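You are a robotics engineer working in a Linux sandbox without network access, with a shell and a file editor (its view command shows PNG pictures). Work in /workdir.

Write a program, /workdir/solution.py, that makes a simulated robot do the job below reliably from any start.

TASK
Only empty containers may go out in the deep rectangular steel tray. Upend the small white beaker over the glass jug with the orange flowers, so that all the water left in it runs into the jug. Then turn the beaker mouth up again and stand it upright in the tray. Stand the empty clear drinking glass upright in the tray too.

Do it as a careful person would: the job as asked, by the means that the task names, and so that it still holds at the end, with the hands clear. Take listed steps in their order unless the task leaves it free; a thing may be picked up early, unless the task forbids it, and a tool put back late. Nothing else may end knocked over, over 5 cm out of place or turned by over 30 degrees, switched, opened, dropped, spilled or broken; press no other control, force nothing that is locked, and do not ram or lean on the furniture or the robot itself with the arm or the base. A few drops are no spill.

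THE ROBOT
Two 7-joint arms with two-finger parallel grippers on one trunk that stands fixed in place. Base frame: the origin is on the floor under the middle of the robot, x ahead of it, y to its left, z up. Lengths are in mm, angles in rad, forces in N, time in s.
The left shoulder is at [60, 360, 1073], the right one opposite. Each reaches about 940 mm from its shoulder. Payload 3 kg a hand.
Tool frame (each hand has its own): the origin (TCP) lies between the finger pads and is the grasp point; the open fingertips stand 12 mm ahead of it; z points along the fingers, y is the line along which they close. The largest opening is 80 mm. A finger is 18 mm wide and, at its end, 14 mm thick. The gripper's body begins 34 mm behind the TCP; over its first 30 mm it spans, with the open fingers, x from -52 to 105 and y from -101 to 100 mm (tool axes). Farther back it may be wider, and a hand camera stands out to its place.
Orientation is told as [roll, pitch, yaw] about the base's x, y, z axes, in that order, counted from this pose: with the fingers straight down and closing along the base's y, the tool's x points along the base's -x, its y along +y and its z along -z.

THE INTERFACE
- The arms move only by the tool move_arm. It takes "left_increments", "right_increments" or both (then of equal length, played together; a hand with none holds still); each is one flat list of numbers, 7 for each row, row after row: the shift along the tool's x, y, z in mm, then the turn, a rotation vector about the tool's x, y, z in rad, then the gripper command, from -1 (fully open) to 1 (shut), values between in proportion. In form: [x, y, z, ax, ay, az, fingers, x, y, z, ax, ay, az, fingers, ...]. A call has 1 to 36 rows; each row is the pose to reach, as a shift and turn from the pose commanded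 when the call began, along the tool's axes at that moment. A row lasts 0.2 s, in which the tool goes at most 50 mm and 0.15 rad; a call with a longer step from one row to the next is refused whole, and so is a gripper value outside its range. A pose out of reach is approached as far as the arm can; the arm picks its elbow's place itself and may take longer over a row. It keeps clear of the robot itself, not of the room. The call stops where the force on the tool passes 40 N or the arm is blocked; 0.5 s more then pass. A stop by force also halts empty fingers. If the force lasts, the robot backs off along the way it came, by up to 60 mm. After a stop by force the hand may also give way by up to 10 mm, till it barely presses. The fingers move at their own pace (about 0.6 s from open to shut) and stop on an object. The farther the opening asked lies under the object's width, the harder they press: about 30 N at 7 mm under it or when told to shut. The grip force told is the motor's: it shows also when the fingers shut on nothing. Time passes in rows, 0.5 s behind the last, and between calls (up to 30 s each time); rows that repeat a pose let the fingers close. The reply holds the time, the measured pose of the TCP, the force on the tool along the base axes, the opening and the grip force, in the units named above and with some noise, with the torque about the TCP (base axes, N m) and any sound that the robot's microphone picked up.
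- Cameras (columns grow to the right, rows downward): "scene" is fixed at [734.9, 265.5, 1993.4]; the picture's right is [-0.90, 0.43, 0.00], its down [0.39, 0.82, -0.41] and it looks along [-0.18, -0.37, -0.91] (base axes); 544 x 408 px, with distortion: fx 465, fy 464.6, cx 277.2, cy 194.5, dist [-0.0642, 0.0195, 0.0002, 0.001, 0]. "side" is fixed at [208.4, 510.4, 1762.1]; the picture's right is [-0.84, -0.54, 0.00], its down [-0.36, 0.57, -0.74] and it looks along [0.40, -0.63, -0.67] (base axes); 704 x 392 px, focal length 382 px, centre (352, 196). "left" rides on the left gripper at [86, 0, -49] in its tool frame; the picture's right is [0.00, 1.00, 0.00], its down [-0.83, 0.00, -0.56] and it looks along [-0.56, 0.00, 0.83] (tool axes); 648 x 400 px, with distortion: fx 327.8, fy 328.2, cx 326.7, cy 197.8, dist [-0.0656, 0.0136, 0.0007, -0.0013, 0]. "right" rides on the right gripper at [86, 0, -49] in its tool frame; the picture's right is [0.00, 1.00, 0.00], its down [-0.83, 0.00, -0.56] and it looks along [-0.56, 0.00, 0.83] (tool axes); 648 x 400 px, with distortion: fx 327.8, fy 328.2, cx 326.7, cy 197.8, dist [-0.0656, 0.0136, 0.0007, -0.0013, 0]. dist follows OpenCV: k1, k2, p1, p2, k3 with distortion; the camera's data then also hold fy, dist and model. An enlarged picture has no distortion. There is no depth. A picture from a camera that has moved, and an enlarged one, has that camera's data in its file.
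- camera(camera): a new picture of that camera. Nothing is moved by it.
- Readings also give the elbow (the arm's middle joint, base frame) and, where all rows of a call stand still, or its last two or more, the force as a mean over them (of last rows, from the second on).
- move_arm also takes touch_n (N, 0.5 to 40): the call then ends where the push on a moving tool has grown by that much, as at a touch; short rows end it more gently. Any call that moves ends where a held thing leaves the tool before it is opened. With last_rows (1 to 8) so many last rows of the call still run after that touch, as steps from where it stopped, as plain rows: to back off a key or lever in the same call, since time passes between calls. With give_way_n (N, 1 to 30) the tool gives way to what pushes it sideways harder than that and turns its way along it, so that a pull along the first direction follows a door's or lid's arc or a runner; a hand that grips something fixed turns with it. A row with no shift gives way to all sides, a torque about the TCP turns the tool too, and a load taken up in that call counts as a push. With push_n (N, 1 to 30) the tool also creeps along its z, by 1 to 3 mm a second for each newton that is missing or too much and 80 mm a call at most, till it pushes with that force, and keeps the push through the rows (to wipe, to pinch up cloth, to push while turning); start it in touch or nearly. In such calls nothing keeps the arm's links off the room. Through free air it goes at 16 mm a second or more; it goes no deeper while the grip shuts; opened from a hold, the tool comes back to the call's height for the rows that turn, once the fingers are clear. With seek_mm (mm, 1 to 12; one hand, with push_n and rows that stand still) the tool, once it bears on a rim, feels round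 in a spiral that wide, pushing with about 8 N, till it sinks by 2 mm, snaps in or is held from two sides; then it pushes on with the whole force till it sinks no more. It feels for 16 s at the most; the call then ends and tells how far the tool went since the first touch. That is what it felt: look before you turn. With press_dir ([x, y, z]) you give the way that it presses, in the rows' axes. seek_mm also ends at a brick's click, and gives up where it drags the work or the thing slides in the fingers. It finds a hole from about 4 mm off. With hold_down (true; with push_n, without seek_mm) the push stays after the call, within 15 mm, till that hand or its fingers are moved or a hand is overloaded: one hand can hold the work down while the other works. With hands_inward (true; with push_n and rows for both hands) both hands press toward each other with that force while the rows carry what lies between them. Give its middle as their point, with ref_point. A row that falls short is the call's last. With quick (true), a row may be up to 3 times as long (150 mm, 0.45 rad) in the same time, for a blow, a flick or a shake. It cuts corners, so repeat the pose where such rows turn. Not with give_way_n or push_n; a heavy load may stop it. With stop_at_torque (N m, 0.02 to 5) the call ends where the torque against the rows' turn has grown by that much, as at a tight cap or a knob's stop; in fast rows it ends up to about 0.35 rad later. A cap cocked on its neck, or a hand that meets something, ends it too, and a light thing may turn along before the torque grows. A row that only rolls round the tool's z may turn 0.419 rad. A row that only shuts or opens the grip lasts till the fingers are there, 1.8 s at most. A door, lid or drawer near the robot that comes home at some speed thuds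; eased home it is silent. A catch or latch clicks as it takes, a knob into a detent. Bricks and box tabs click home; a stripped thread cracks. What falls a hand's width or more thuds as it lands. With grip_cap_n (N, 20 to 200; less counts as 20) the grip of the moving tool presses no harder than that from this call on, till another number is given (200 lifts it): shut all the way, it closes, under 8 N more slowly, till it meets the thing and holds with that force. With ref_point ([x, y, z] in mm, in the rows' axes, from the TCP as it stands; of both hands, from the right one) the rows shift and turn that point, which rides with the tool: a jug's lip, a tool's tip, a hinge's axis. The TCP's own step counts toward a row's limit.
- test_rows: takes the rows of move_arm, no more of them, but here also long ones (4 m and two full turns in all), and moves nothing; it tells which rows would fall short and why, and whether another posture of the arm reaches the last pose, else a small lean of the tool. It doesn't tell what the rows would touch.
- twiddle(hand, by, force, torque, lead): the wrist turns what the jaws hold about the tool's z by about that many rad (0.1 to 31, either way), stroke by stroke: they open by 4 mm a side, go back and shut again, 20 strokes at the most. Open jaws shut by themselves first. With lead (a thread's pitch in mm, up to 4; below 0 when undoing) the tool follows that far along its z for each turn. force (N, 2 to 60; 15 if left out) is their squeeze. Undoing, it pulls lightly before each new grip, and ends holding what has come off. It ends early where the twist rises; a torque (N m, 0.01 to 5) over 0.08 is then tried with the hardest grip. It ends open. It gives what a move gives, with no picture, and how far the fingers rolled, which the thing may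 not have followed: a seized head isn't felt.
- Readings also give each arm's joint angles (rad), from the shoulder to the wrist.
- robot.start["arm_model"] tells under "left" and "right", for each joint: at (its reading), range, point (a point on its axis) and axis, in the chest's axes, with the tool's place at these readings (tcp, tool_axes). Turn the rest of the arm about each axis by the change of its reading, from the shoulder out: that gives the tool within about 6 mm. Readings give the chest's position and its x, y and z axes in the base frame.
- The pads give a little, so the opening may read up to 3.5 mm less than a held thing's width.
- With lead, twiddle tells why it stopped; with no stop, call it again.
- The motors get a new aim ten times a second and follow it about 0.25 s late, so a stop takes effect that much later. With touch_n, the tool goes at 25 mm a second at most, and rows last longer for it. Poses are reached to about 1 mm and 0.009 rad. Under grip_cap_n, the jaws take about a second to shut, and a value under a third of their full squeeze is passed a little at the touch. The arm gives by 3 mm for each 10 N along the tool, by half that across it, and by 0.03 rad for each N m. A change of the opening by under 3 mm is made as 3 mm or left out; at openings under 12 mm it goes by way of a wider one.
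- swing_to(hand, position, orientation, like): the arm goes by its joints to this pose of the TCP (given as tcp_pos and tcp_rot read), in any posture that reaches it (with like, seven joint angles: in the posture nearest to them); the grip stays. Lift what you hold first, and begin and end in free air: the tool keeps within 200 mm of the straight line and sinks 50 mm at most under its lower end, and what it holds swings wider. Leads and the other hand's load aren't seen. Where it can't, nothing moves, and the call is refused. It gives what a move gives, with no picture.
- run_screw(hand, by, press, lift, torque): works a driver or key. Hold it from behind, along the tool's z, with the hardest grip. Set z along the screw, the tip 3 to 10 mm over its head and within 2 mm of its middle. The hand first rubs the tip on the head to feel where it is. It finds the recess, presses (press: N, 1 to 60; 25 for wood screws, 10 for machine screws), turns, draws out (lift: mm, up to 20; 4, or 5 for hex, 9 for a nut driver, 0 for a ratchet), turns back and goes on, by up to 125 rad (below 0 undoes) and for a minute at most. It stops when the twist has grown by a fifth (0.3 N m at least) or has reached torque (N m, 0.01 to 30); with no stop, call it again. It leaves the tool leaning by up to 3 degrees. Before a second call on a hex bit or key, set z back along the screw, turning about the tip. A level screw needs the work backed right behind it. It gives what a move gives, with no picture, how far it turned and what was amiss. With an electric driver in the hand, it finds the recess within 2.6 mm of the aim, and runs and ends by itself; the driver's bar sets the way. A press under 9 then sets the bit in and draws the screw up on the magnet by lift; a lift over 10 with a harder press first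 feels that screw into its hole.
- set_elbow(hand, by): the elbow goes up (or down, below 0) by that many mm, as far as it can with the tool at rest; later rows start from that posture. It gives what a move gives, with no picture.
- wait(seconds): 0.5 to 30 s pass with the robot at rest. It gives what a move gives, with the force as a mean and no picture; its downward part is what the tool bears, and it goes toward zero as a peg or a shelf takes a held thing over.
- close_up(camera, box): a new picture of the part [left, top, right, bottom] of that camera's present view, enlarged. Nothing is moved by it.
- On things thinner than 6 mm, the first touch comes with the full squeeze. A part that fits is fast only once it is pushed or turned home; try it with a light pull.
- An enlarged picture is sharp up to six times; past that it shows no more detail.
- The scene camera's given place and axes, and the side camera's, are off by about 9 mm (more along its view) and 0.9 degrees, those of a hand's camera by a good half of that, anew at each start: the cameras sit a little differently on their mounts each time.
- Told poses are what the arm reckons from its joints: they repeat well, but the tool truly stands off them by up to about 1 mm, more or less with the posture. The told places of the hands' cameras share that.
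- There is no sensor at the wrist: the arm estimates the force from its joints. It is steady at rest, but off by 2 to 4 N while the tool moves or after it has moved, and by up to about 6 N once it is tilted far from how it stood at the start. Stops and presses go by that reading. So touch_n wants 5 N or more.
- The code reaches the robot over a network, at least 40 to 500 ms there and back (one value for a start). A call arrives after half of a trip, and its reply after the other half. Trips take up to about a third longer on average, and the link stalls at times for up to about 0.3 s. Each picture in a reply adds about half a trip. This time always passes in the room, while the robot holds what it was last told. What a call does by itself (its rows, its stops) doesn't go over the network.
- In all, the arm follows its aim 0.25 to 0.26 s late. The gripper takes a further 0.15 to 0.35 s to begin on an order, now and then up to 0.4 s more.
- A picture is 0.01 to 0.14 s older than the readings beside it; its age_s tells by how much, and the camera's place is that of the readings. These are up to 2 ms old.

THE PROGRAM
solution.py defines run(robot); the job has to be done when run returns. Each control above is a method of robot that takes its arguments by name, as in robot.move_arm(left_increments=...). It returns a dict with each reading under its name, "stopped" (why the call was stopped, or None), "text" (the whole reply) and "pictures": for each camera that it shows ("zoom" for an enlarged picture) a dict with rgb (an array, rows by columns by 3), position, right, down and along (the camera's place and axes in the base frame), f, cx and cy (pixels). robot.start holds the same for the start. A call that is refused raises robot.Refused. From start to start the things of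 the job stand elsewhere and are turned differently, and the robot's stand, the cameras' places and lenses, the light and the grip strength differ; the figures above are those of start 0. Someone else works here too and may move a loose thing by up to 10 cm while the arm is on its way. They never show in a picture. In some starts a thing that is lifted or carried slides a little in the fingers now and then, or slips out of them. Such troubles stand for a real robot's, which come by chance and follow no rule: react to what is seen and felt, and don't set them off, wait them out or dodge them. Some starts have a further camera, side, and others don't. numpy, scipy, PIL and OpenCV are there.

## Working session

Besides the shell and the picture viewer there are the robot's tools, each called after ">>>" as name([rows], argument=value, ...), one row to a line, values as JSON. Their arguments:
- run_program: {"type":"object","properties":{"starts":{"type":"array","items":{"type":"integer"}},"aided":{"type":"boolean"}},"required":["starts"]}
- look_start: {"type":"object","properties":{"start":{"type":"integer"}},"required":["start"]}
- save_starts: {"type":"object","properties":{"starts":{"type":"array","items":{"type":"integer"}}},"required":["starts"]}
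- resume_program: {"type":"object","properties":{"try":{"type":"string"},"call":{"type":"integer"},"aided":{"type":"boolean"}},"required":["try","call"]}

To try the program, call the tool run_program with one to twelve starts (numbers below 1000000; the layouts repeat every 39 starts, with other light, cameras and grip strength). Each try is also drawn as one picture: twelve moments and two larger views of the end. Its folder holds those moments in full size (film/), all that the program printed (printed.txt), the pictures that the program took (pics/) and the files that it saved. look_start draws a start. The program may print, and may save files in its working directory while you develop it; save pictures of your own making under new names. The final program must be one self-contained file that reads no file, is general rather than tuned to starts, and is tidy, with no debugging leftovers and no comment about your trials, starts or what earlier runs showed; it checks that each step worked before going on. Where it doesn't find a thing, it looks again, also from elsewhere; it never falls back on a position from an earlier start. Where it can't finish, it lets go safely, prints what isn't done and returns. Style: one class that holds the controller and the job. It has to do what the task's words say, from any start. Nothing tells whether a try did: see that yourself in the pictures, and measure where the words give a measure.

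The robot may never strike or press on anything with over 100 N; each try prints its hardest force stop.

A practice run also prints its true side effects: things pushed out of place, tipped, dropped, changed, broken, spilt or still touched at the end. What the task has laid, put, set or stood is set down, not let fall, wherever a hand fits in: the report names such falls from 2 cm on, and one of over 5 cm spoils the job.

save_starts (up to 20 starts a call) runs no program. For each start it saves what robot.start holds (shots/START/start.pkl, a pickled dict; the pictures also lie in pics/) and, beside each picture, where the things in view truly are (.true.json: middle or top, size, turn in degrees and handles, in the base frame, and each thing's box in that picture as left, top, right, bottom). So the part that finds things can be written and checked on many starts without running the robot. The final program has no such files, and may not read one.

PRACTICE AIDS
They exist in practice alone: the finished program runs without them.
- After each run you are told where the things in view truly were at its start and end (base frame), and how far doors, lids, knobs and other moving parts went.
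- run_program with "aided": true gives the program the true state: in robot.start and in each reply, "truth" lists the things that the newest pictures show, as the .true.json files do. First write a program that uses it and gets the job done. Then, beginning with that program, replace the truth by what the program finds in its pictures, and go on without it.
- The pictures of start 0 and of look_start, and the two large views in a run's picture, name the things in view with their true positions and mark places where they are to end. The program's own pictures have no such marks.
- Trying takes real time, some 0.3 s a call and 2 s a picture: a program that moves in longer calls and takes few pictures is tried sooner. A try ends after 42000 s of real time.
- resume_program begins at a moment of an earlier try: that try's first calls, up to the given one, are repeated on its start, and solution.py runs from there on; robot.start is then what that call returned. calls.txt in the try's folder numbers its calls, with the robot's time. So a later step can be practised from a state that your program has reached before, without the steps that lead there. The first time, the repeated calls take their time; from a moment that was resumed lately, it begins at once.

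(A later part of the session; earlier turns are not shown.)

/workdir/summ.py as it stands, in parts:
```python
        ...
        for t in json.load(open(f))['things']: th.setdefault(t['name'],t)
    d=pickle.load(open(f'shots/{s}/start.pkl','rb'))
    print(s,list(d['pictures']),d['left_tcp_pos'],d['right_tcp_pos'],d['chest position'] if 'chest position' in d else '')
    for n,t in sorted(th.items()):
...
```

```bash
cd /workdir && mkdir -p v && cat > mont.py <<'E'
import pickle,sys,cv2,numpy as np
def mont(ims,cols,out,labels=None,scale=1):
    h=max(i.shape[0] for i in ims); w=max(i.shape[1] for i in ims)
    rows=(len(ims)+cols-1)//cols
    M=np.zeros((rows*h,cols*w,3),np.uint8)
    for k,i in enumerate(ims):
        r,c=divmod(k,cols); M[r*h:r*h+i.shape[0],c*w:c*w+i.shape[1]]=i
        if labels: cv2.putText(M,str(labels[k]),(c*w+4,r*h+18),0,0.6,(255,255,0),2)
    if scale!=1: M=cv2.resize(M,None,fx=scale,fy=scale,interpolation=cv2.INTER_AREA if scale<1 else cv2.INTER_CUBIC)
    cv2.imwrite(out,M[:,:,::-1])
if __name__=='__main__':
    cam=sys.argv[1]; ss=range(int(sys.argv[2]),int(sys.argv[3]))
    mont([pickle.load(open(f'shots/{s}/start.pkl','rb'))['pictures'][cam]['rgb'] for s in ss],int(sys.argv[4]),sys.argv[5],list(ss))
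E
python3 mont.py scene 0 12 4 v/a.png; python3 mont.py scene 12 24 4 v/b.png; python3 mont.py right 0 9 3 v/c.png
python3 -c "
import pickle,numpy as np
np.set_printoptions(precision=2,suppress=True)
for s in range(40):
    d=pickle.load(open(f'/workdir/shots/{s}/start.pkl','rb'))['pictures']
    print(s,*[(k,d[k]['rgb'].shape[:2],d[k]['position'].round().tolist(),d[k]['f']) for k in ('scene','side')],d['left']['f'],d['left']['rgb'].shape)
"
```

```text
0 ('scene', (408, 544), [735.0, 266.0, 1993.0], 465.0) ('side', (392, 704), [208.0, 510.0, 1762.0], 381.5) 327.8 (400, 648, 3)
1 ('scene', (408, 544), [672.0, 121.0, 2105.0], 357.0) ('side', (392, 704), [476.0, -414.0, 1945.0], 431.9) 327.8 (400, 648, 3)
2 ('scene', (408, 544), [688.0, -54.0, 2126.0], 333.6) ('side', (392, 704), [1178.0, -547.0, 1693.0], 456.9) 327.8 (400, 648, 3)
3 ('scene', (408, 544), [575.0, -180.0, 2050.0], 385.7) ('side', (392, 704), [834.0, 728.0, 1629.0], 468.9) 327.8 (400, 648, 3)
4 ('scene', (408, 544), [636.0, -83.0, 2085.0], 438.8) ('side', (392, 704), [703.0, 662.0, 1866.0], 436.5) 327.8 (400, 648, 3)
5 ('scene', (408, 544), [450.0, 114.0, 2091.0], 322.8) ('side', (392, 704), [1016.0, -712.0, 1703.0], 447.3) 327.8 (400, 648, 3)
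6 ('scene', (408, 544), [760.0, -282.0, 2030.0], 456.2) ('side', (392, 704), [982.0, 601.0, 1732.0], 538.5) 327.8 (400, 648, 3)
7 ('scene', (408, 544), [704.0, -160.0, 2087.0], 419.2) ('side', (392, 704), [994.0, 439.0, 1863.0], 515.4) 327.8 (400, 648, 3)
8 ('scene', (408, 544), [903.0, 208.0, 2064.0], 418.7) ('side', (392, 704), [598.0, -528.0, 1836.0], 427.0) 327.8 (400, 648, 3)
9 ('scene', (408, 544), [759.0, 175.0, 2054.0], 386.7) ('side', (392, 704), [867.0, -527.0, 1890.0], 404.0) 327.8 (400, 648, 3)
10 ('scene', (408, 544), [571.0, 79.0, 2043.0], 493.8) ('side', (392, 704), [1105.0, -396.0, 1786.0], 373.4) 327.8 (400, 648, 3)
11 ('scene', (408, 544), [937.0, 155.0, 2047.0], 401.4) ('side', (392, 704), [663.0, -547.0, 1930.0], 388.8) 327.8 (400, 648, 3)
12 ('scene', (408, 544), [851.0, -187.0, 2040.0], 368.7) ('side', (392, 704), [1406.0, 350.0, 2123.0], 538.5) 327.8 (400, 648, 3)
13 ('scene', (408, 544), [465.0, 298.0, 2022.0], 435.8) ('side', (392, 704), [1211.0, 278.0, 1771.0], 399.8) 327.8 (400, 648, 3)
14 ('scene', (408, 544), [473.0, -230.0, 2073.0], 433.6) ('side', (392, 704), [891.0, 369.0, 1913.0], 443.5) 327.8 (400, 648, 3)
15 ('scene', (408, 544), [736.0, -132.0, 2059.0], 437.1) ('side', (392, 704), [1138.0, 308.0, 1822.0], 462.6) 327.8 (400, 648, 3)
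16 ('scene', (408, 544), [624.0, 110.0, 2085.0], 396.2) ('side', (392, 704), [988.0, -413.0, 1841.0], 485.9) 327.8 (400, 648, 3)
17 ('scene', (408, 544), [659.0, 204.0, 2110.0], 435.0) ('side', (392, 704), [708.0, -552.0, 1797.0], 405.7) 327.8 (400, 648, 3)
18 ('scene', (408, 544), [858.0, -247.0, 2122.0], 370.8) ('side', (392, 704), [1031.0, 497.0, 1886.0], 465.6) 327.8 (400, 648, 3)
19 ('scene', (408, 544), [678.0, 239.0, 2077.0], 436.5) ('side', (392, 704), [468.0, -654.0, 1707.0], 408.8) 327.8 (400, 648, 3)
20 ('scene', (408, 544), [770.0, -129.0, 2078.0], 383.7) ('side', (392, 704), [782.0, 541.0, 1819.0], 458.9) 327.8 (400, 648, 3)
21 ('scene', (408, 544), [954.0, -51.0, 2080.0], 409.9) ('side', (392, 704), [765.0, -724.0, 1870.0], 424.0) 327.8 (400, 648, 3)
22 ('scene', (408, 544), [785.0, 36.0, 2202.0], 376.9) ('side', (392, 704), [1038.0, -566.0, 1911.0], 511.4) 327.8 (400, 648, 3)
23 ('scene', (408, 544), [653.0, -61.0, 2069.0], 527.1) ('side', (392, 704), [944.0, -509.0, 1696.0], 422.4) 327.8 (400, 648, 3)
24 ('scene', (408, 544), [742.0, 118.0, 2052.0], 433.4) ('side', (392, 704), [920.0, 598.0, 1731.0], 484.0) 327.8 (400, 648, 3)
25 ('scene', (408, 544), [721.0, 393.0, 2068.0], 491.2) ('side', (392, 704), [966.0, -364.0, 1862.0], 367.4) 327.8 (400, 648, 3)
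26 ('scene', (408, 544), [706.0, 101.0, 2100.0], 435.9) ('side', (392, 704), [746.0, -623.0, 1872.0], 379.5) 327.8 (400, 648, 3)
27 ('scene', (408, 544), [607.0, 65.0, 2176.0], 298.0) ('side', (392, 704), [1199.0, -263.0, 1847.0], 406.3) 327.8 (400, 648, 3)
28 ('scene', (408, 544), [757.0, -5.0, 2066.0], 411.1) ('side', (392, 704), [1139.0, 861.0, 2106.0], 538.5) 327.8 (400, 648, 3)
29 ('scene', (408, 544), [628.0, -200.0, 2110.0], 363.0) ('side', (392, 704), [946.0, -613.0, 1818.0], 338.4) 327.8 (400, 648, 3)
30 ('scene', (408, 544), [596.0, -2.0, 2165.0], 423.7) ('side', (392, 704), [1028.0, -727.0, 1686.0], 405.6) 327.8 (400, 648, 3)
31 ('scene', (408, 544), [582.0, -24.0, 2129.0], 404.2) ('side', (392, 704), [130.0, -741.0, 1689.0], 380.5) 327.8 (400, 648, 3)
32 ('scene', (408, 544), [696.0, 151.0, 2046.0], 345.6) ('side', (392, 704), [1089.0, 566.0, 1753.0], 491.6) 327.8 (400, 648, 3)
33 ('scene', (408, 544), [655.0, 198.0, 2021.0], 460.1) ('side', (392, 704), [1228.0, -88.0, 1760.0], 374.6) 327.8 (400, 648, 3)
34 ('scene', (408, 544), [845.0, 197.0, 2024.0], 392.4) ('side', (392, 704), [782.0, 835.0, 1638.0], 469.3) 327.8 (400, 648, 3)
35 ('scene', (408, 544), [694.0, 99.0, 2072.0], 441.1) ('side', (392, 704), [1137.0, 480.0, 2193.0], 538.5) 327.8 (400, 648, 3)
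36 ('scene', (408, 544), [202.0, -180.0, 2069.0], 431.5) ('side', (392, 704), [724.0, 552.0, 1735.0], 529.8) 327.8 (400, 648, 3)
37 ('scene', (408, 544), [622.0, 100.0, 2139.0], 525.0) ('side', (392, 704), [762.0, 900.0, 1794.0], 449.1) 327.8 (400, 648, 3)
38 ('scene', (408, 544), [664.0, 90.0, 2111.0], 306.1) ('side', (392, 704), [654.0, -502.0, 1801.0], 477.4) 327.8 (400, 648, 3)
39 ('scene', (408, 544), [714.0, -246.0, 2020.0], 494.9) ('side', (392, 704), [262.0, -630.0, 1659.0], 433.5) 327.8 (400, 648, 3)
```

View /workdir/v/a.png

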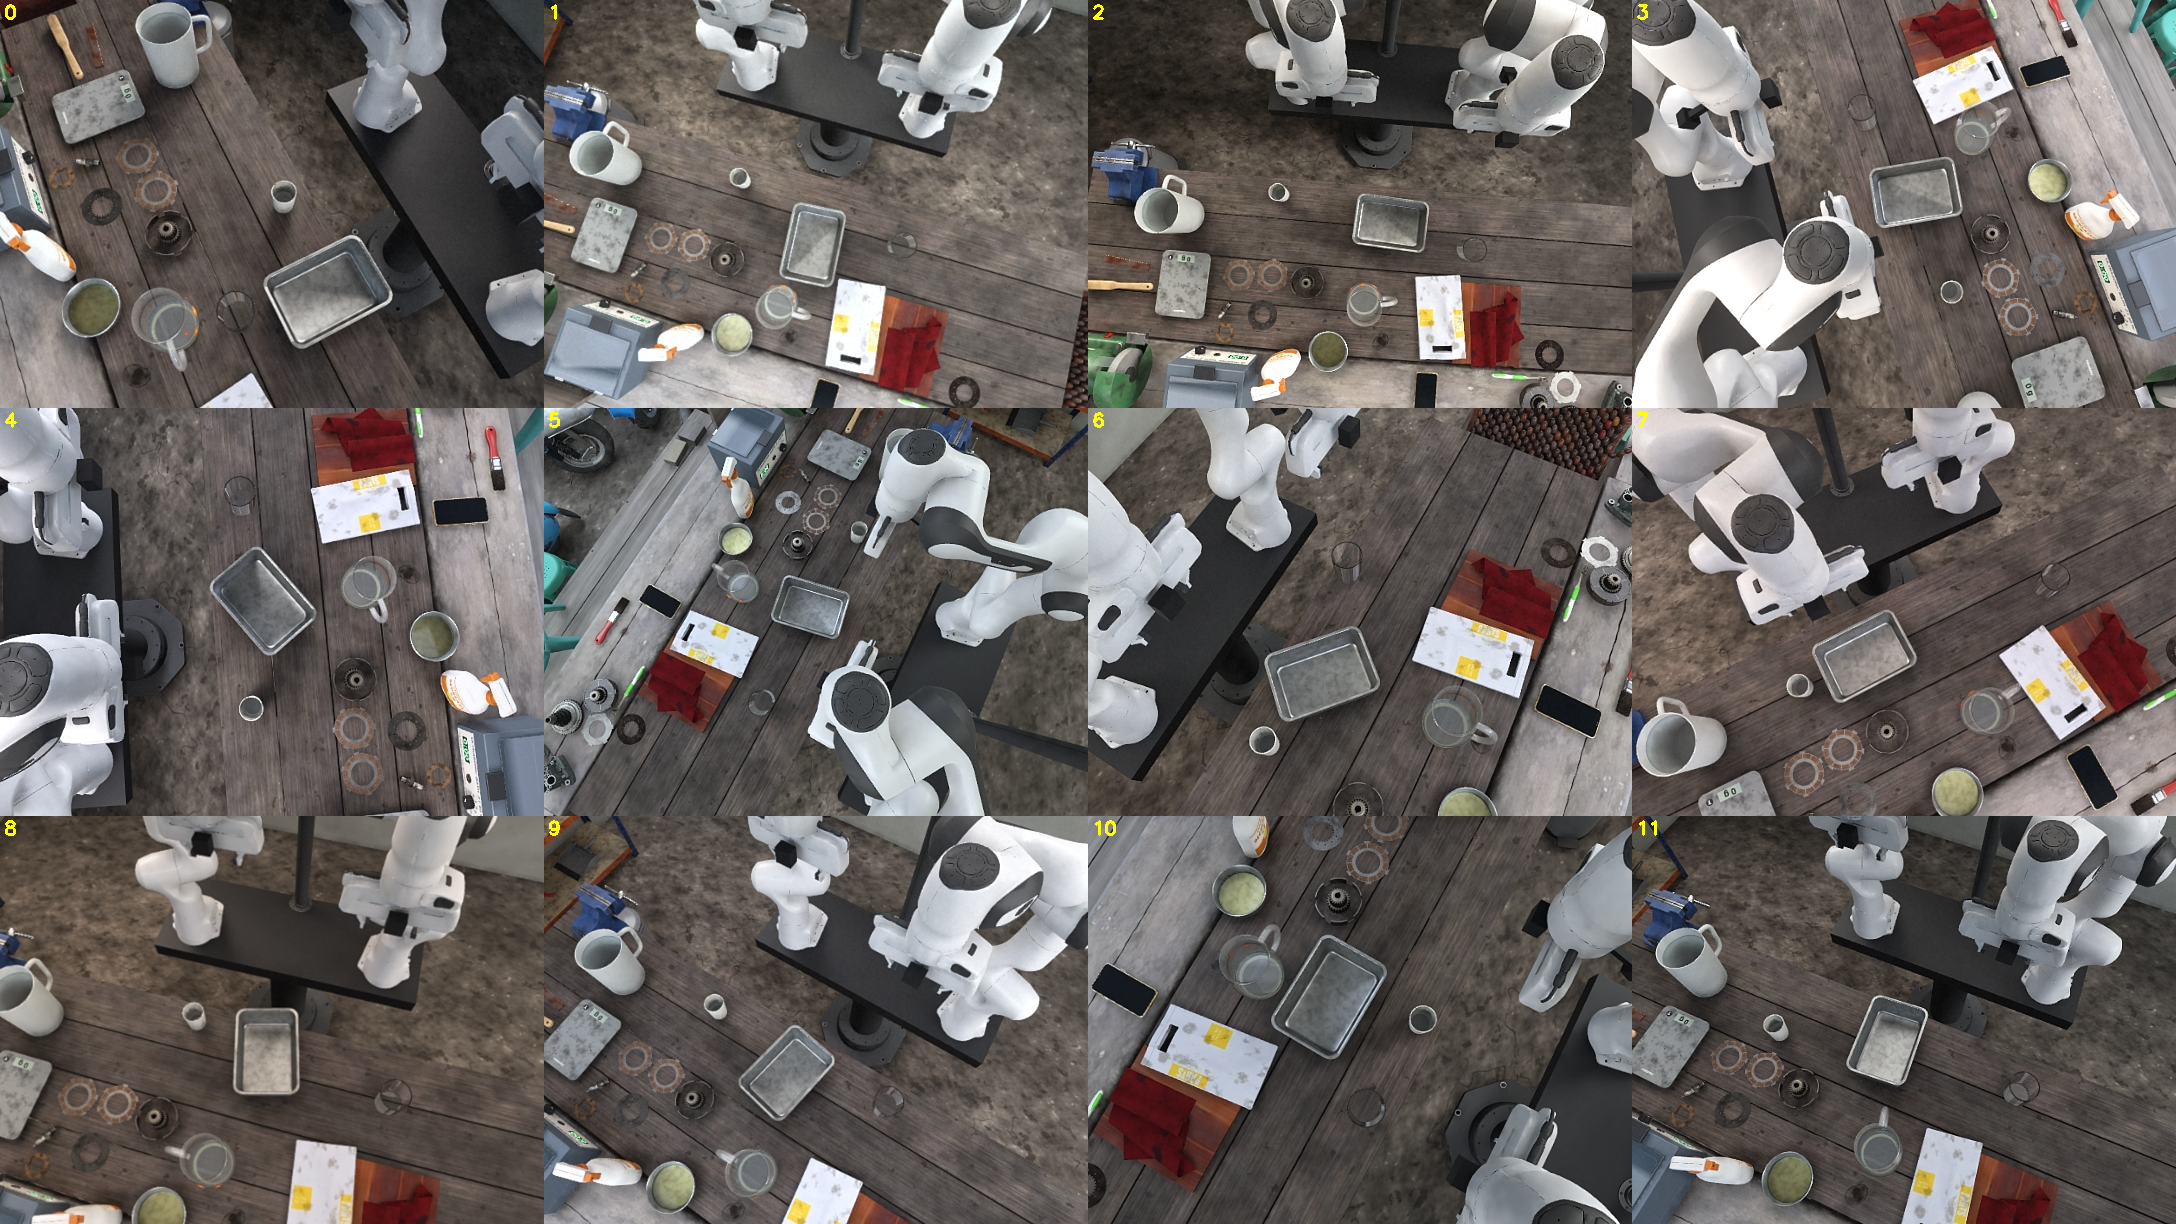

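View /workdir/v/c.png

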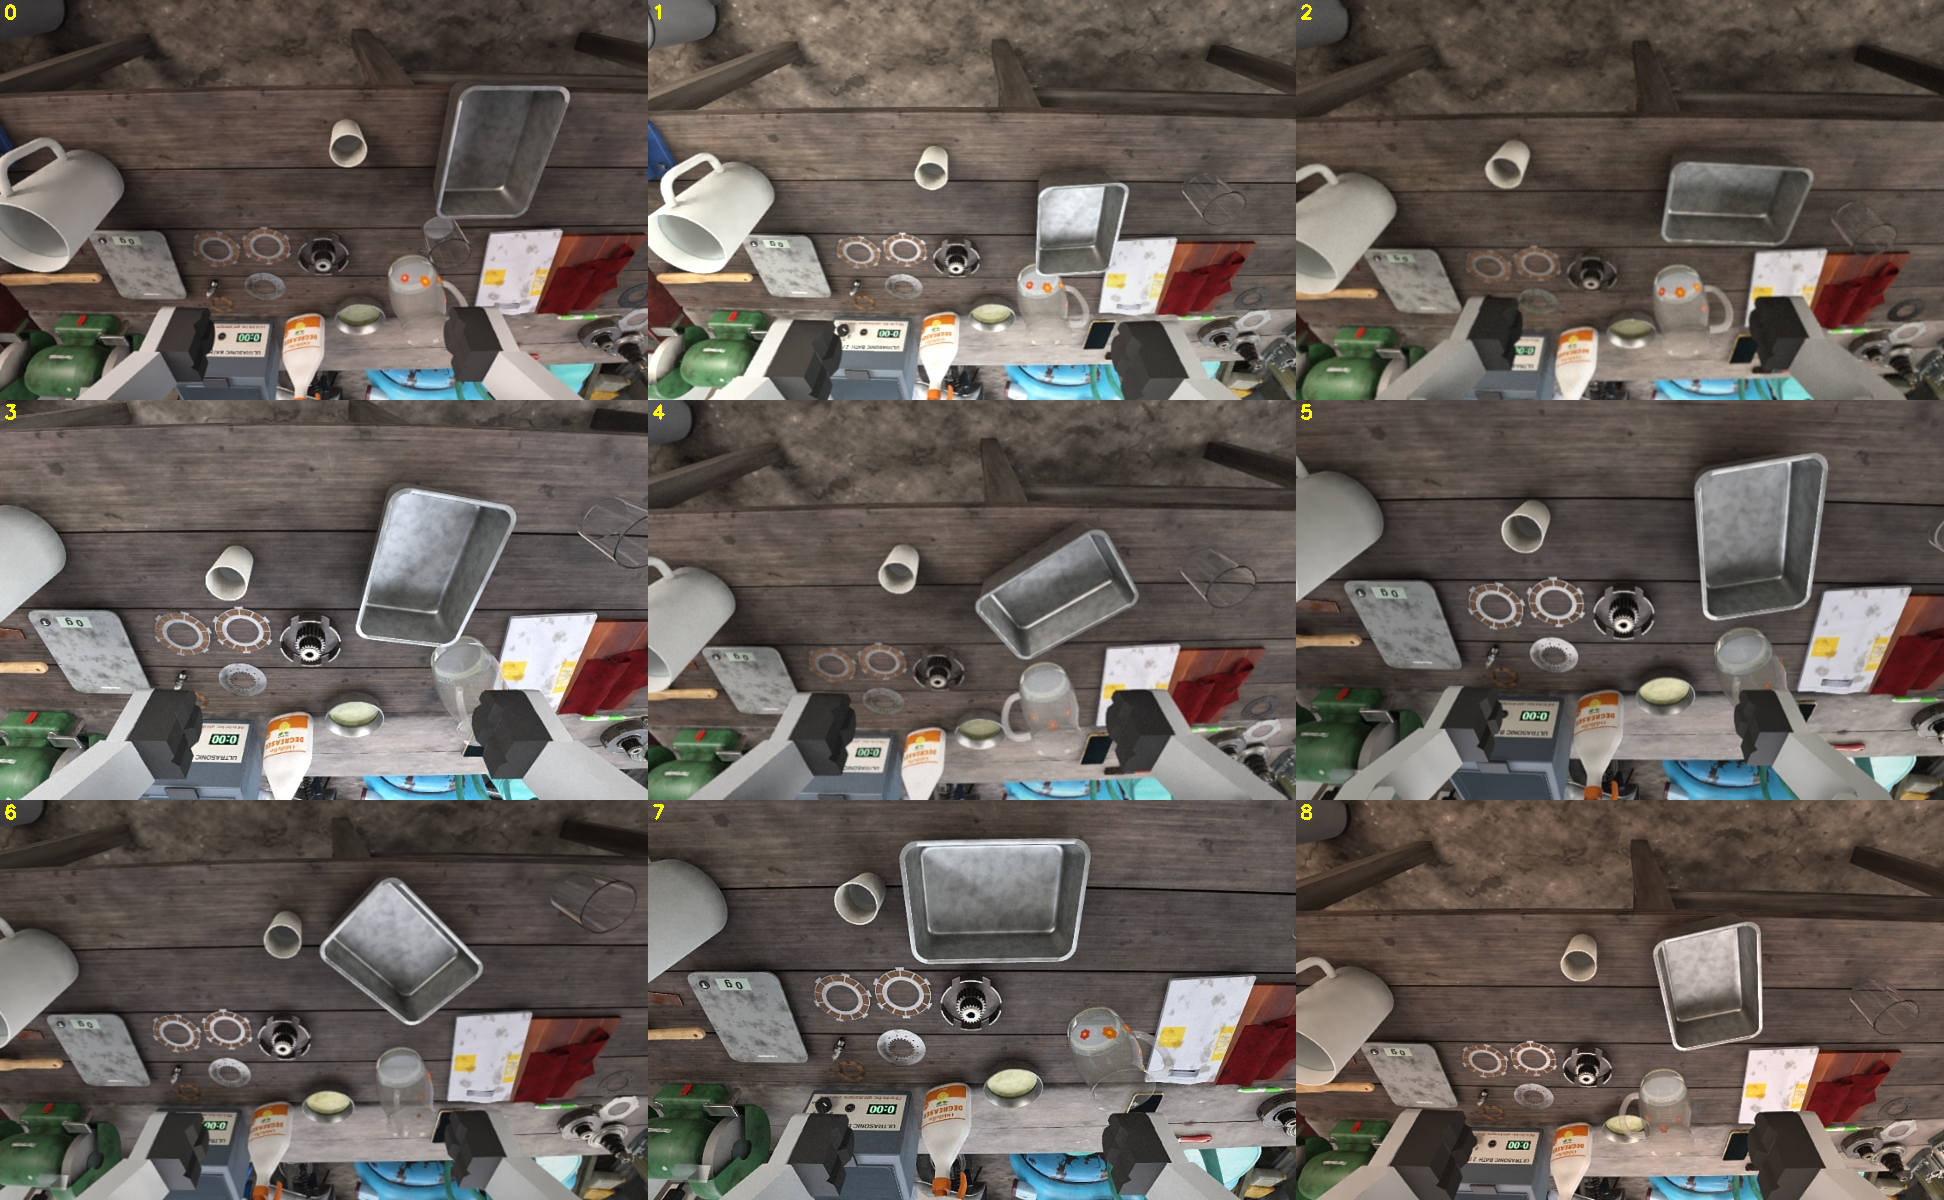

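```bash
cd /workdir && cat > truth.py <<'E'
import json,glob,pickle,numpy as np
def truth(s):
    th={}
    for f in glob.glob(f'/workdir/shots/{s%39}/pics/*.true.json'):
        for t in json.load(open(f))['things']: th.setdefault(t['name'],t)
    j=th['glass jug']; a=np.radians(j['yaw'])
    return dict(beaker=np.array(th['beaker of detergent']['centre'][:2]),glass=np.array(th['tumbler']['centre'][:2]),
      jug=np.array(j['centre'][:2])+24*np.array([np.cos(a),np.sin(a)]),jugyaw=a,tray=np.array(th['wash tray']['top'][:2]),trayyaw=np.radians(th['wash tray']['yaw']))
def start(s): return pickle.load(open(f'/workdir/shots/{s}/start.pkl','rb'))
if __name__=='__main__':
    R=np.array([60,-360]);L=np.array([60,360]);n=np.linalg.norm
    for s in range(39):
        t=truth(s); print(s,'jug R %.0f L %.0f | beaker R %.0f L %.0f | tray R %.0f L %.0f | glass R %.0f L %.0f'%tuple(n(t[k]-S) for k in('jug','beaker','tray','glass') for S in(R,L)))
E
python3 truth.py
cat > solution.py <<'E'
import numpy as np, pickle
from scipy.spatial.transform import Rotation as Rot
R0=np.diag([-1.,1,-1])
def run(robot):
    s=robot.start
    print(s.keys()); print(s['truth'])
    for cam in ('side','left','scene'):
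        p=s['pictures'][cam]
        for c,sz in (((858,40,1023),130),((723,78,986),70),((513,-121,978),60),((530,121,980),150)):
            d=np.array(c)-p['position']; z=d@p['along']
            u=p['cx']+p['f']*(d@p['right'])/z; v=p['cy']+p['f']*(d@p['down'])/z; h=sz*p['f']/z
            r=robot.close_up(camera=cam,box=[int(u-h),int(v-h),int(u+h),int(v+h)])
            print(cam,[int(u-h),int(v-h),int(u+h),int(v+h)],{k:(x if k!='rgb' else x.shape) for k,x in r['pictures']['zoom'].items()})
    print(r.keys()); print(r['text'])
    r=robot.move_arm(right_increments=[0,0,10,0,0,0,-1]); print(r.keys(),r['pictures'].keys()); print(r['text'])
    r=robot.test_rows(right_increments=[0,0,10,0,0,0,-1, -400,0,200,0,-1.5,0,-1, -800,0,200,0,-1.5,0,-1]); print(r)
    r=robot.test_rows(right_increments=[0,0,10,0,0,0,-1, -400,0,200,0,-1.5,0,-1]); print(r)
    r=robot.camera(camera='scene'); print(r.keys(),r['text'])
E
```

```text
0 jug R 890 L 860 | beaker R 512 L 661 | tray R 673 L 527 | glass R 795 L 720
1 jug R 902 L 872 | beaker R 496 L 730 | tray R 753 L 663 | glass R 889 L 529
2 jug R 889 L 907 | beaker R 492 L 852 | tray R 693 L 644 | glass R 926 L 629
3 jug R 914 L 814 | beaker R 578 L 856 | tray R 673 L 667 | glass R 809 L 501
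4 jug R 928 L 873 | beaker R 538 L 768 | tray R 699 L 645 | glass R 869 L 531
5 jug R 839 L 864 | beaker R 504 L 915 | tray R 594 L 678 | glass R 816 L 519
6 jug R 847 L 855 | beaker R 449 L 741 | tray R 563 L 622 | glass R 711 L 391
7 jug R 797 L 774 | beaker R 428 L 844 | tray R 467 L 694 | glass R 871 L 474
8 jug R 880 L 870 | beaker R 482 L 679 | tray R 650 L 572 | glass R 935 L 532
9 jug R 892 L 854 | beaker R 475 L 835 | tray R 625 L 657 | glass R 763 L 470
10 jug R 916 L 932 | beaker R 545 L 666 | tray R 747 L 794 | glass R 692 L 553
11 jug R 902 L 852 | beaker R 605 L 937 | tray R 606 L 653 | glass R 864 L 503
12 jug R 899 L 908 | beaker R 577 L 877 | tray R 726 L 629 | glass R 922 L 578
13 jug R 886 L 867 | beaker R 520 L 819 | tray R 549 L 656 | glass R 701 L 456
14 jug R 855 L 869 | beaker R 352 L 590 | tray R 533 L 655 | glass R 515 L 414
15 jug R 882 L 891 | beaker R 503 L 781 | tray R 672 L 593 | glass R 773 L 423
16 jug R 819 L 734 | beaker R 320 L 710 | tray R 550 L 528 | glass R 702 L 421
17 jug R 905 L 877 | beaker R 570 L 728 | tray R 611 L 556 | glass R 871 L 467
18 jug R 844 L 932 | beaker R 501 L 949 | tray R 613 L 673 | glass R 852 L 500
19 jug R 948 L 918 | beaker R 632 L 841 | tray R 750 L 710 | glass R 832 L 496
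20 jug R 864 L 855 | beaker R 310 L 744 | tray R 526 L 560 | glass R 665 L 454
21 jug R 877 L 878 | beaker R 444 L 880 | tray R 568 L 713 | glass R 730 L 468
22 jug R 986 L 902 | beaker R 389 L 825 | tray R 591 L 527 | glass R 826 L 397
23 jug R 847 L 824 | beaker R 716 L 735 | tray R 649 L 525 | glass R 878 L 563
24 jug R 836 L 769 | beaker R 435 L 738 | tray R 554 L 611 | glass R 816 L 549
25 jug R 795 L 794 | beaker R 501 L 758 | tray R 685 L 454 | glass R 948 L 465
26 jug R 859 L 895 | beaker R 543 L 913 | tray R 682 L 654 | glass R 894 L 590
27 jug R 829 L 865 | beaker R 293 L 737 | tray R 425 L 588 | glass R 767 L 333
28 jug R 932 L 833 | beaker R 784 L 751 | tray R 643 L 527 | glass R 876 L 446
29 jug R 825 L 860 | beaker R 589 L 955 | tray R 606 L 602 | glass R 787 L 452
30 jug R 899 L 943 | beaker R 634 L 978 | tray R 641 L 689 | glass R 946 L 548
31 jug R 789 L 833 | beaker R 442 L 879 | tray R 472 L 704 | glass R 727 L 439
32 jug R 944 L 879 | beaker R 609 L 720 | tray R 713 L 607 | glass R 868 L 471
33 jug R 851 L 864 | beaker R 457 L 807 | tray R 572 L 675 | glass R 661 L 481
34 jug R 866 L 796 | beaker R 505 L 670 | tray R 638 L 506 | glass R 819 L 393
35 jug R 882 L 891 | beaker R 461 L 789 | tray R 559 L 669 | glass R 809 L 522
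36 jug R 626 L 764 | beaker R 310 L 697 | tray R 408 L 580 | glass R 585 L 323
37 jug R 937 L 863 | beaker R 524 L 581 | tray R 763 L 548 | glass R 921 L 460
38 jug R 914 L 911 | beaker R 566 L 609 | tray R 744 L 725 | glass R 940 L 540
```

>>> run_program(starts=[0], aided=true)

```text
start 0: the program ran to its end; ended at 8 s after 16 calls; force stops 0; side effects: none; picture: runs/003_start0/film.png
truly, at the start (base frame, mm): beaker of detergent middle [513.0, -121.0, 978.0], turned 5.0 degrees; glass jug middle [858.0, 60.0, 1023.0], turned -93.0 degrees; wash tray top [530.0, 121.0, 944.0], turned -179.0 degrees; tumbler middle [723.0, 78.0, 986.0], turned 164.0 degrees
truly, at the end (base frame, mm): beaker of detergent middle [513.0, -121.0, 978.0], turned 5.0 degrees; glass jug middle [858.0, 60.0, 1023.0], turned -93.0 degrees; wash tray top [530.0, 121.0, 944.0], turned -179.0 degrees; tumbler middle [723.0, 78.0, 986.0], turned 164.0 degrees
t the tool's z of", 'chest position', 'chest axes', 'truth', 'pictures']) dict_keys([])
time_s: 6.6
left_tcp_pos: [354.3, 207.3, 1461.9]
left_tcp_rot: [0.0, 0.002, 0.0]
left_wrist_force: [0.2, 0.0, -0.1]
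left_torque: [0.0, 0.02, 0.02]
left_gripper_width: 80.0
left_gripper_force: 0.0
left_joint angles: [0.283, -0.382, 0.119, 1.396, 0.051, 2.126, 0.419]
left_elbow: [17.1, 362.1, 1397.0]
right_tcp_pos: [381.7, -150.8, 1413.2]
right_tcp_rot: [0.003, 0.002, 0.0]
right_wrist_force: [-0.3, 1.8, -0.6]
right_torque: [-0.18, -0.32, 0.12]
right_gripper_width: 80.0
right_gripper_force: 0.1
right_joint angles: [0.309, -0.351, 0.182, 1.525, 0.07, 1.962, 0.506]
right_elbow: [24.2, -356.0, 1398.1]
right joints allow a turn about the tool's z of: [1.745, -4.363]
chest position: [-0.1, -0.0, 1073.1]
chest axes: [[1.0, 0.0, 0.0], [0.0, 1.0, 0.0], [0.0, 0.0, 1.0]]
{'stopped': None, 'text': 'right hand would fall short: row 3 (row 3: the arm is stretched; short by 215.0 mm and 0.0 rad; no clear posture reaches the last pose from here)', 'right hand would fall short': 'row 3 (row 3: the arm is stretched; short by 215.0 mm and 0.0 rad; no clear posture reaches the last pose from here)', 'truth': [{'name': 'beaker of detergent', 'centre': [513.0, -121.0, 978.0], 'size': [58.0, 57.0, 75.0], 'yaw': 5.0, 'tilt': 0, 'foot_top_z': [940.0, 1015.0]}, {'name': 'glass jug', 'centre': [858.0, 60.0, 1023.0], 'size': [167.0, 119.0, 166.0], 'yaw': -93.0, 'tilt': 0, 'foot_top_z': [940.0, 1106.0], 'handles': [[863.0, 133.0, 1035.0]]}, {'name': 'wash tray', 'top': [530.0, 121.0, 944.0], 'size': [208.0, 138.0], 'yaw': -179.0}, {'name': 'tumbler', 'centre': [723.0, 78.0, 986.0], 'size': [80.0, 78.0, 92.0], 'yaw': 164.0, 'tilt': 0, 'foot_top_z': [940.0, 1032.0]}], 'pictures': {}}
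{'stopped': None, 'text': 'every row is in reach', 'every row is in reach': '', 'truth': [{'name': 'beaker of detergent', 'centre': [513.0, -121.0, 978.0], 'size': [58.0, 57.0, 75.0], 'yaw': 5.0, 'tilt': 0, 'foot_top_z': [940.0, 1015.0]}, {'name': 'glass jug', 'centre': [858.0, 60.0, 1023.0], 'size': [167.0, 119.0, 166.0], 'yaw': -93.0, 'tilt': 0, 'foot_top_z': [940.0, 1106.0], 'handles': [[863.0, 133.0, 1035.0]]}, {'name': 'wash tray', 'top': [530.0, 121.0, 944.0], 'size': [208.0, 138.0], 'yaw': -179.0}, {'name': 'tumbler', 'centre': [723.0, 78.0, 986.0], 'size': [80.0, 78.0, 92.0], 'yaw': 164.0, 'tilt': 0, 'foot_top_z': [940.0, 1032.0]}], 'pictures': {}}
dict_keys(['stopped', 'text', 'taken', 'truth', 'pictures']) taken
```

```bash
cd /workdir && ls -R runs/003_start0 | head -70; head -c 6000 runs/003_start0/printed.txt; cat runs/003_start0/calls.txt; python3 -c "
import glob,cv2
from mont import mont
fs=sorted(glob.glob('runs/003_start0/pics/*zoom*.png'));print(fs)
mont([cv2.resize(cv2.imread(f)[:,:,::-1],(500,500)) for f in fs],4,'v/a.png')"
```

```text
runs/003_start0:
calls.txt
film
film.png
pics
printed.txt
solution.py

runs/003_start0/film:
00_0s.png
01_0s.png
02_5s.png
03_5s.png
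04_5s.png
05_5s.png
06_8s.png
07_8s.png
08_8s.png
09_8s.png
10_8s.png
11_8s.png

runs/003_start0/pics:
000_left.json
000_left.png
000_right.json
000_right.png
000_scene.json
000_scene.png
000_side.json
000_side.png
001_zoom.json
001_zoom.png
002_zoom.json
002_zoom.png
003_zoom.json
003_zoom.png
004_zoom.json
004_zoom.png
005_zoom.json
005_zoom.png
006_zoom.json
006_zoom.png
007_zoom.json
007_zoom.png
008_zoom.json
008_zoom.png
009_zoom.json
009_zoom.png
010_zoom.json
010_zoom.png
011_zoom.json
011_zoom.png
012_zoom.json
012_zoom.png
017_scene.json
017_scene.png
dict_keys(['stopped', 'text', 'time_s', 'left_tcp_pos', 'left_tcp_rot', 'left_wrist_force', 'left_torque', 'left_gripper_width', 'left_gripper_force', 'left_joint angles', 'left_elbow', 'right_tcp_pos', 'right_tcp_rot', 'right_wrist_force', 'right_torque', 'right_gripper_width', 'right_gripper_force', 'right_joint angles', 'right_elbow', 'chest position', 'chest axes', 'truth', 'pictures', 'arm_model'])
[{'name': 'beaker of detergent', 'centre': [513.0, -121.0, 978.0], 'size': [58.0, 57.0, 75.0], 'yaw': 5.0, 'tilt': 0, 'foot_top_z': [940.0, 1015.0]}, {'name': 'glass jug', 'centre': [858.0, 60.0, 1023.0], 'size': [167.0, 119.0, 166.0], 'yaw': -93.0, 'tilt': 0, 'foot_top_z': [940.0, 1106.0], 'handles': [[863.0, 133.0, 1035.0]]}, {'name': 'wash tray', 'top': [530.0, 121.0, 944.0], 'size': [208.0, 138.0], 'yaw': -179.0}, {'name': 'tumbler', 'centre': [723.0, 78.0, 986.0], 'size': [80.0, 78.0, 92.0], 'yaw': 164.0, 'tilt': 0, 'foot_top_z': [940.0, 1032.0]}]
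side [197, 166, 291, 261] {'position': array([ 208.4,  510.4, 1762.1]), 'right': array([-0.844 , -0.5363,  0.    ]), 'down': array([-0.3595,  0.5658, -0.742 ]), 'along': array([ 0.3979, -0.6263, -0.6704]), 'f': 1574.3, 'cx': 797.6, 'cy': 123.8, 'age_s': 0.088, 'rgb': (392, 704, 3)}
side [247, 225, 301, 278] {'position': array([ 208.4,  510.4, 1762.1]), 'right': array([-0.844 , -0.5363,  0.    ]), 'down': array([-0.3595,  0.5658, -0.742 ]), 'along': array([ 0.3979, -0.6263, -0.6704]), 'f': 2821.8, 'cx': 928.9, 'cy': -214.5, 'age_s': 0.088, 'rgb': (392, 704, 3)}
side [359, 216, 403, 260] {'position': array([ 208.4,  510.4, 1762.1]), 'right': array([-0.844 , -0.5363,  0.    ]), 'down': array([-0.3595,  0.5658, -0.742 ]), 'along': array([ 0.3979, -0.6263, -0.6704]), 'f': 3399.0, 'cx': 93.6, 'cy': -178.2, 'age_s': 0.091, 'rgb': (392, 704, 3)}
side [261, 236, 389, 363] {'position': array([ 208.4,  510.4, 1762.1]), 'right': array([-0.844 , -0.5363,  0.    ]), 'down': array([-0.3595,  0.5658, -0.742 ]), 'along': array([ 0.3979, -0.6263, -0.6704]), 'f': 1177.6, 'cx': 435.3, 'cy': -123.5, 'age_s': 0.107, 'rgb': (392, 704, 3)}
left [193, 234, 309, 350] {'position': array([ 269.3,  208.4, 1510.9]), 'right': array([6.0e-04, 1.0e+00, 1.6e-03]), 'down': array([ 0.827 , -0.0013,  0.5621]), 'along': array([ 0.5621,  0.0009, -0.8271]), 'f': 1094.0, 'cx': 581.4, 'cy': -120.9, 'age_s': 0.088, 'rgb': (398, 648, 3)}
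left [231, 202, 297, 269] {'position': array([ 269.3,  208.4, 1510.9]), 'right': array([6.0e-04, 1.0e+00, 1.6e-03]), 'down': array([ 0.827 , -0.0014,  0.5622]), 'along': array([ 0.5622,  0.0009, -0.827 ]), 'f': 1935.5, 'cx': 696.0, 'cy': -25.0, 'age_s': 0.104, 'rgb': (398, 648, 3)}
left [105, 108, 173, 176] {'position': array([ 269.3,  208.4, 1510.9]), 'right': array([6.0e-04, 1.0e+00, 1.6e-03]), 'down': array([ 0.827 , -0.0013,  0.5622]), 'along': array([ 0.5622,  0.0009, -0.827 ]), 'f': 1846.5, 'cx': 1406.2, 'cy': 522.4, 'age_s': 0.087, 'rgb': (398, 648, 3)}
left [193, 67, 361, 235] {'position': array([ 269.3,  208.4, 1510.9]), 'right': array([6.0e-04, 1.0e+00, 1.6e-03]), 'down': array([ 0.827 , -0.0013,  0.5622]), 'along': array([ 0.5622,  0.0009, -0.827 ]), 'f': 762.8, 'cx': 442.0, 'cy': 310.4, 'age_s': 0.117, 'rgb': (398, 648, 3)}
scene [111, 257, 238, 385] {'position': array([ 734.9,  265.5, 1993.4]), 'right': array([-0.9022,  0.4313,  0.    ]), 'down': array([ 0.3939,  0.8239, -0.4075]), 'along': array([-0.1758, -0.3676, -0.9132]), 'f': 1447.9, 'cx': 596.9, 'cy': -195.1, 'age_s': 0.114, 'rgb': (410, 544, 3)}
scene [211, 279, 277, 345] {'position': array([ 734.9,  265.5, 1993.4]), 'right': array([-0.9022,  0.4313,  0.    ]), 'down': array([ 0.3939,  0.8239, -0.4075]), 'along': array([-0.1758, -0.3676, -0.9132]), 'f': 2839.7, 'cx': 476.5, 'cy': -517.8, 'age_s': 0.11, 'rgb': (410, 544, 3)}
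scene [266, 172, 316, 223] {'position': array([ 734.9,  265.5, 1993.4]), 'right': array([-0.9022,  0.4313,  0.    ]), 'down': array([ 0.3939,  0.8239, -0.4075]), 'along': array([-0.1758, -0.3676, -0.9132]), 'f': 3726.8, 'cx': 161.3, 'cy': 180.7, 'age_s': 0.083, 'rgb': (410, 544, 3)}
scene [264, 223, 402, 360] {'position': array([ 734.9,  265.5, 1993.4]), 'right': array([-0.9022,  0.4313,  0.    ]), 'down': array([ 0.3939,  0.8239, -0.4075]), 'along': array([-0.1758, -0.3676, -0.9132]), 'f': 1370.2, 'cx': 105.7, 'cy': -84.2, 'age_s': 0.106, 'rgb': (410, 544, 3)}
dict_keys(['stopped', 'text', '2.95 times; it has an f, cx and cy of its own', 'truth', 'pictures'])
2.95 times; it has an f, cx and cy of its own
dict_keys(['stopped', 'text', 'time_s', 'left_tcp_pos', 'left_tcp_rot', 'left_wrist_force', 'left_torque', 'left_gripper_width', 'left_gripper_force', 'left_joint angles', 'left_elbow', 'right_tcp_pos', 'right_tcp_rot', 'right_wrist_force', 'right_torque', 'right_gripper_width', 'right_gripper_force', 'right_joint angles', 'right_elbow', "right joints allow a turn about the tool's z of", 'chest position', 'chest axes', 'truth', 'pictures']) dict_keys([])
time_s: 6.6
left_tcp_pos: [354.3, 207.3, 1461.9]
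left_tcp_rot: [0.0, 0.002, 0.0]
left_wrist_force: [0.2, 0.0, -0.1]
left_torque: [0.0, 0.02, 0.02]
left_gripper_width: 80.0
left_gripper_force: 0.0
left_joint angles: [0.283, -0.382, 0.119, 1.396, 0.051, 2.126, 0.419]
left_elbow: [17.1, 362.1, 1397.0]
right_tcp_pos: [381.7, -150.8, 1413.2]
right_tcp_rot: [0.003, 0.002, 0.0]
right_wrist_force: [-0.3, 1.8, -0.6]
right_torque: [-0.18, -0.32, 0.12]
right_gripper_width: 80.0
right_gripper_force: 0.1
right_joint angles: [0.309, -0.351, 0.182, 1.525, 0.07, 1.962, 0.506]
right_elbow: [24.2, -356.0, 1398.1]
right joints allow a turn about the tool's z of: [1.745, -4.363]
chest position: [-0.1, -0.0, 1073.1]
chest axes: [[1.0, 0.0, 0.0], [0.0, 1.0, 0.0], [0.0, 0.0, 1.0]]
{'stopped': None, 'text': 'right hand would fall short: row 3 (row 3: the arm is stretched; short by 215.0 mm and 0.0 rad; no clear posture reaches the last pose from here)', 'right hand would fall short': 'row 3 (row 3: the arm is stretched; short by 215.1 0.2 s close_up
2 0.7 s close_up
3 1.1 s close_up
4 1.6 s close_up
5 2.0 s close_up
6 2.5 s close_up
7 3.0 s close_up
8 3.5 s close_up
9 4.0 s close_up
10 4.5 s close_up
11 5.0 s close_up
12 5.5 s close_up
13 6.6 s move_arm
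14 6.9 s test_rows
15 7.3 s test_rows
16 7.7 s camera
['runs/003_start0/pics/001_zoom.png', 'runs/003_start0/pics/002_zoom.png', 'runs/003_start0/pics/003_zoom.png', 'runs/003_start0/pics/004_zoom.png', 'runs/003_start0/pics/005_zoom.png', 'runs/003_start0/pics/006_zoom.png', 'runs/003_start0/pics/007_zoom.png', 'runs/003_start0/pics/008_zoom.png', 'runs/003_start0/pics/009_zoom.png', 'runs/003_start0/pics/010_zoom.png', 'runs/003_start0/pics/011_zoom.png', 'runs/003_start0/pics/012_zoom.png']
```

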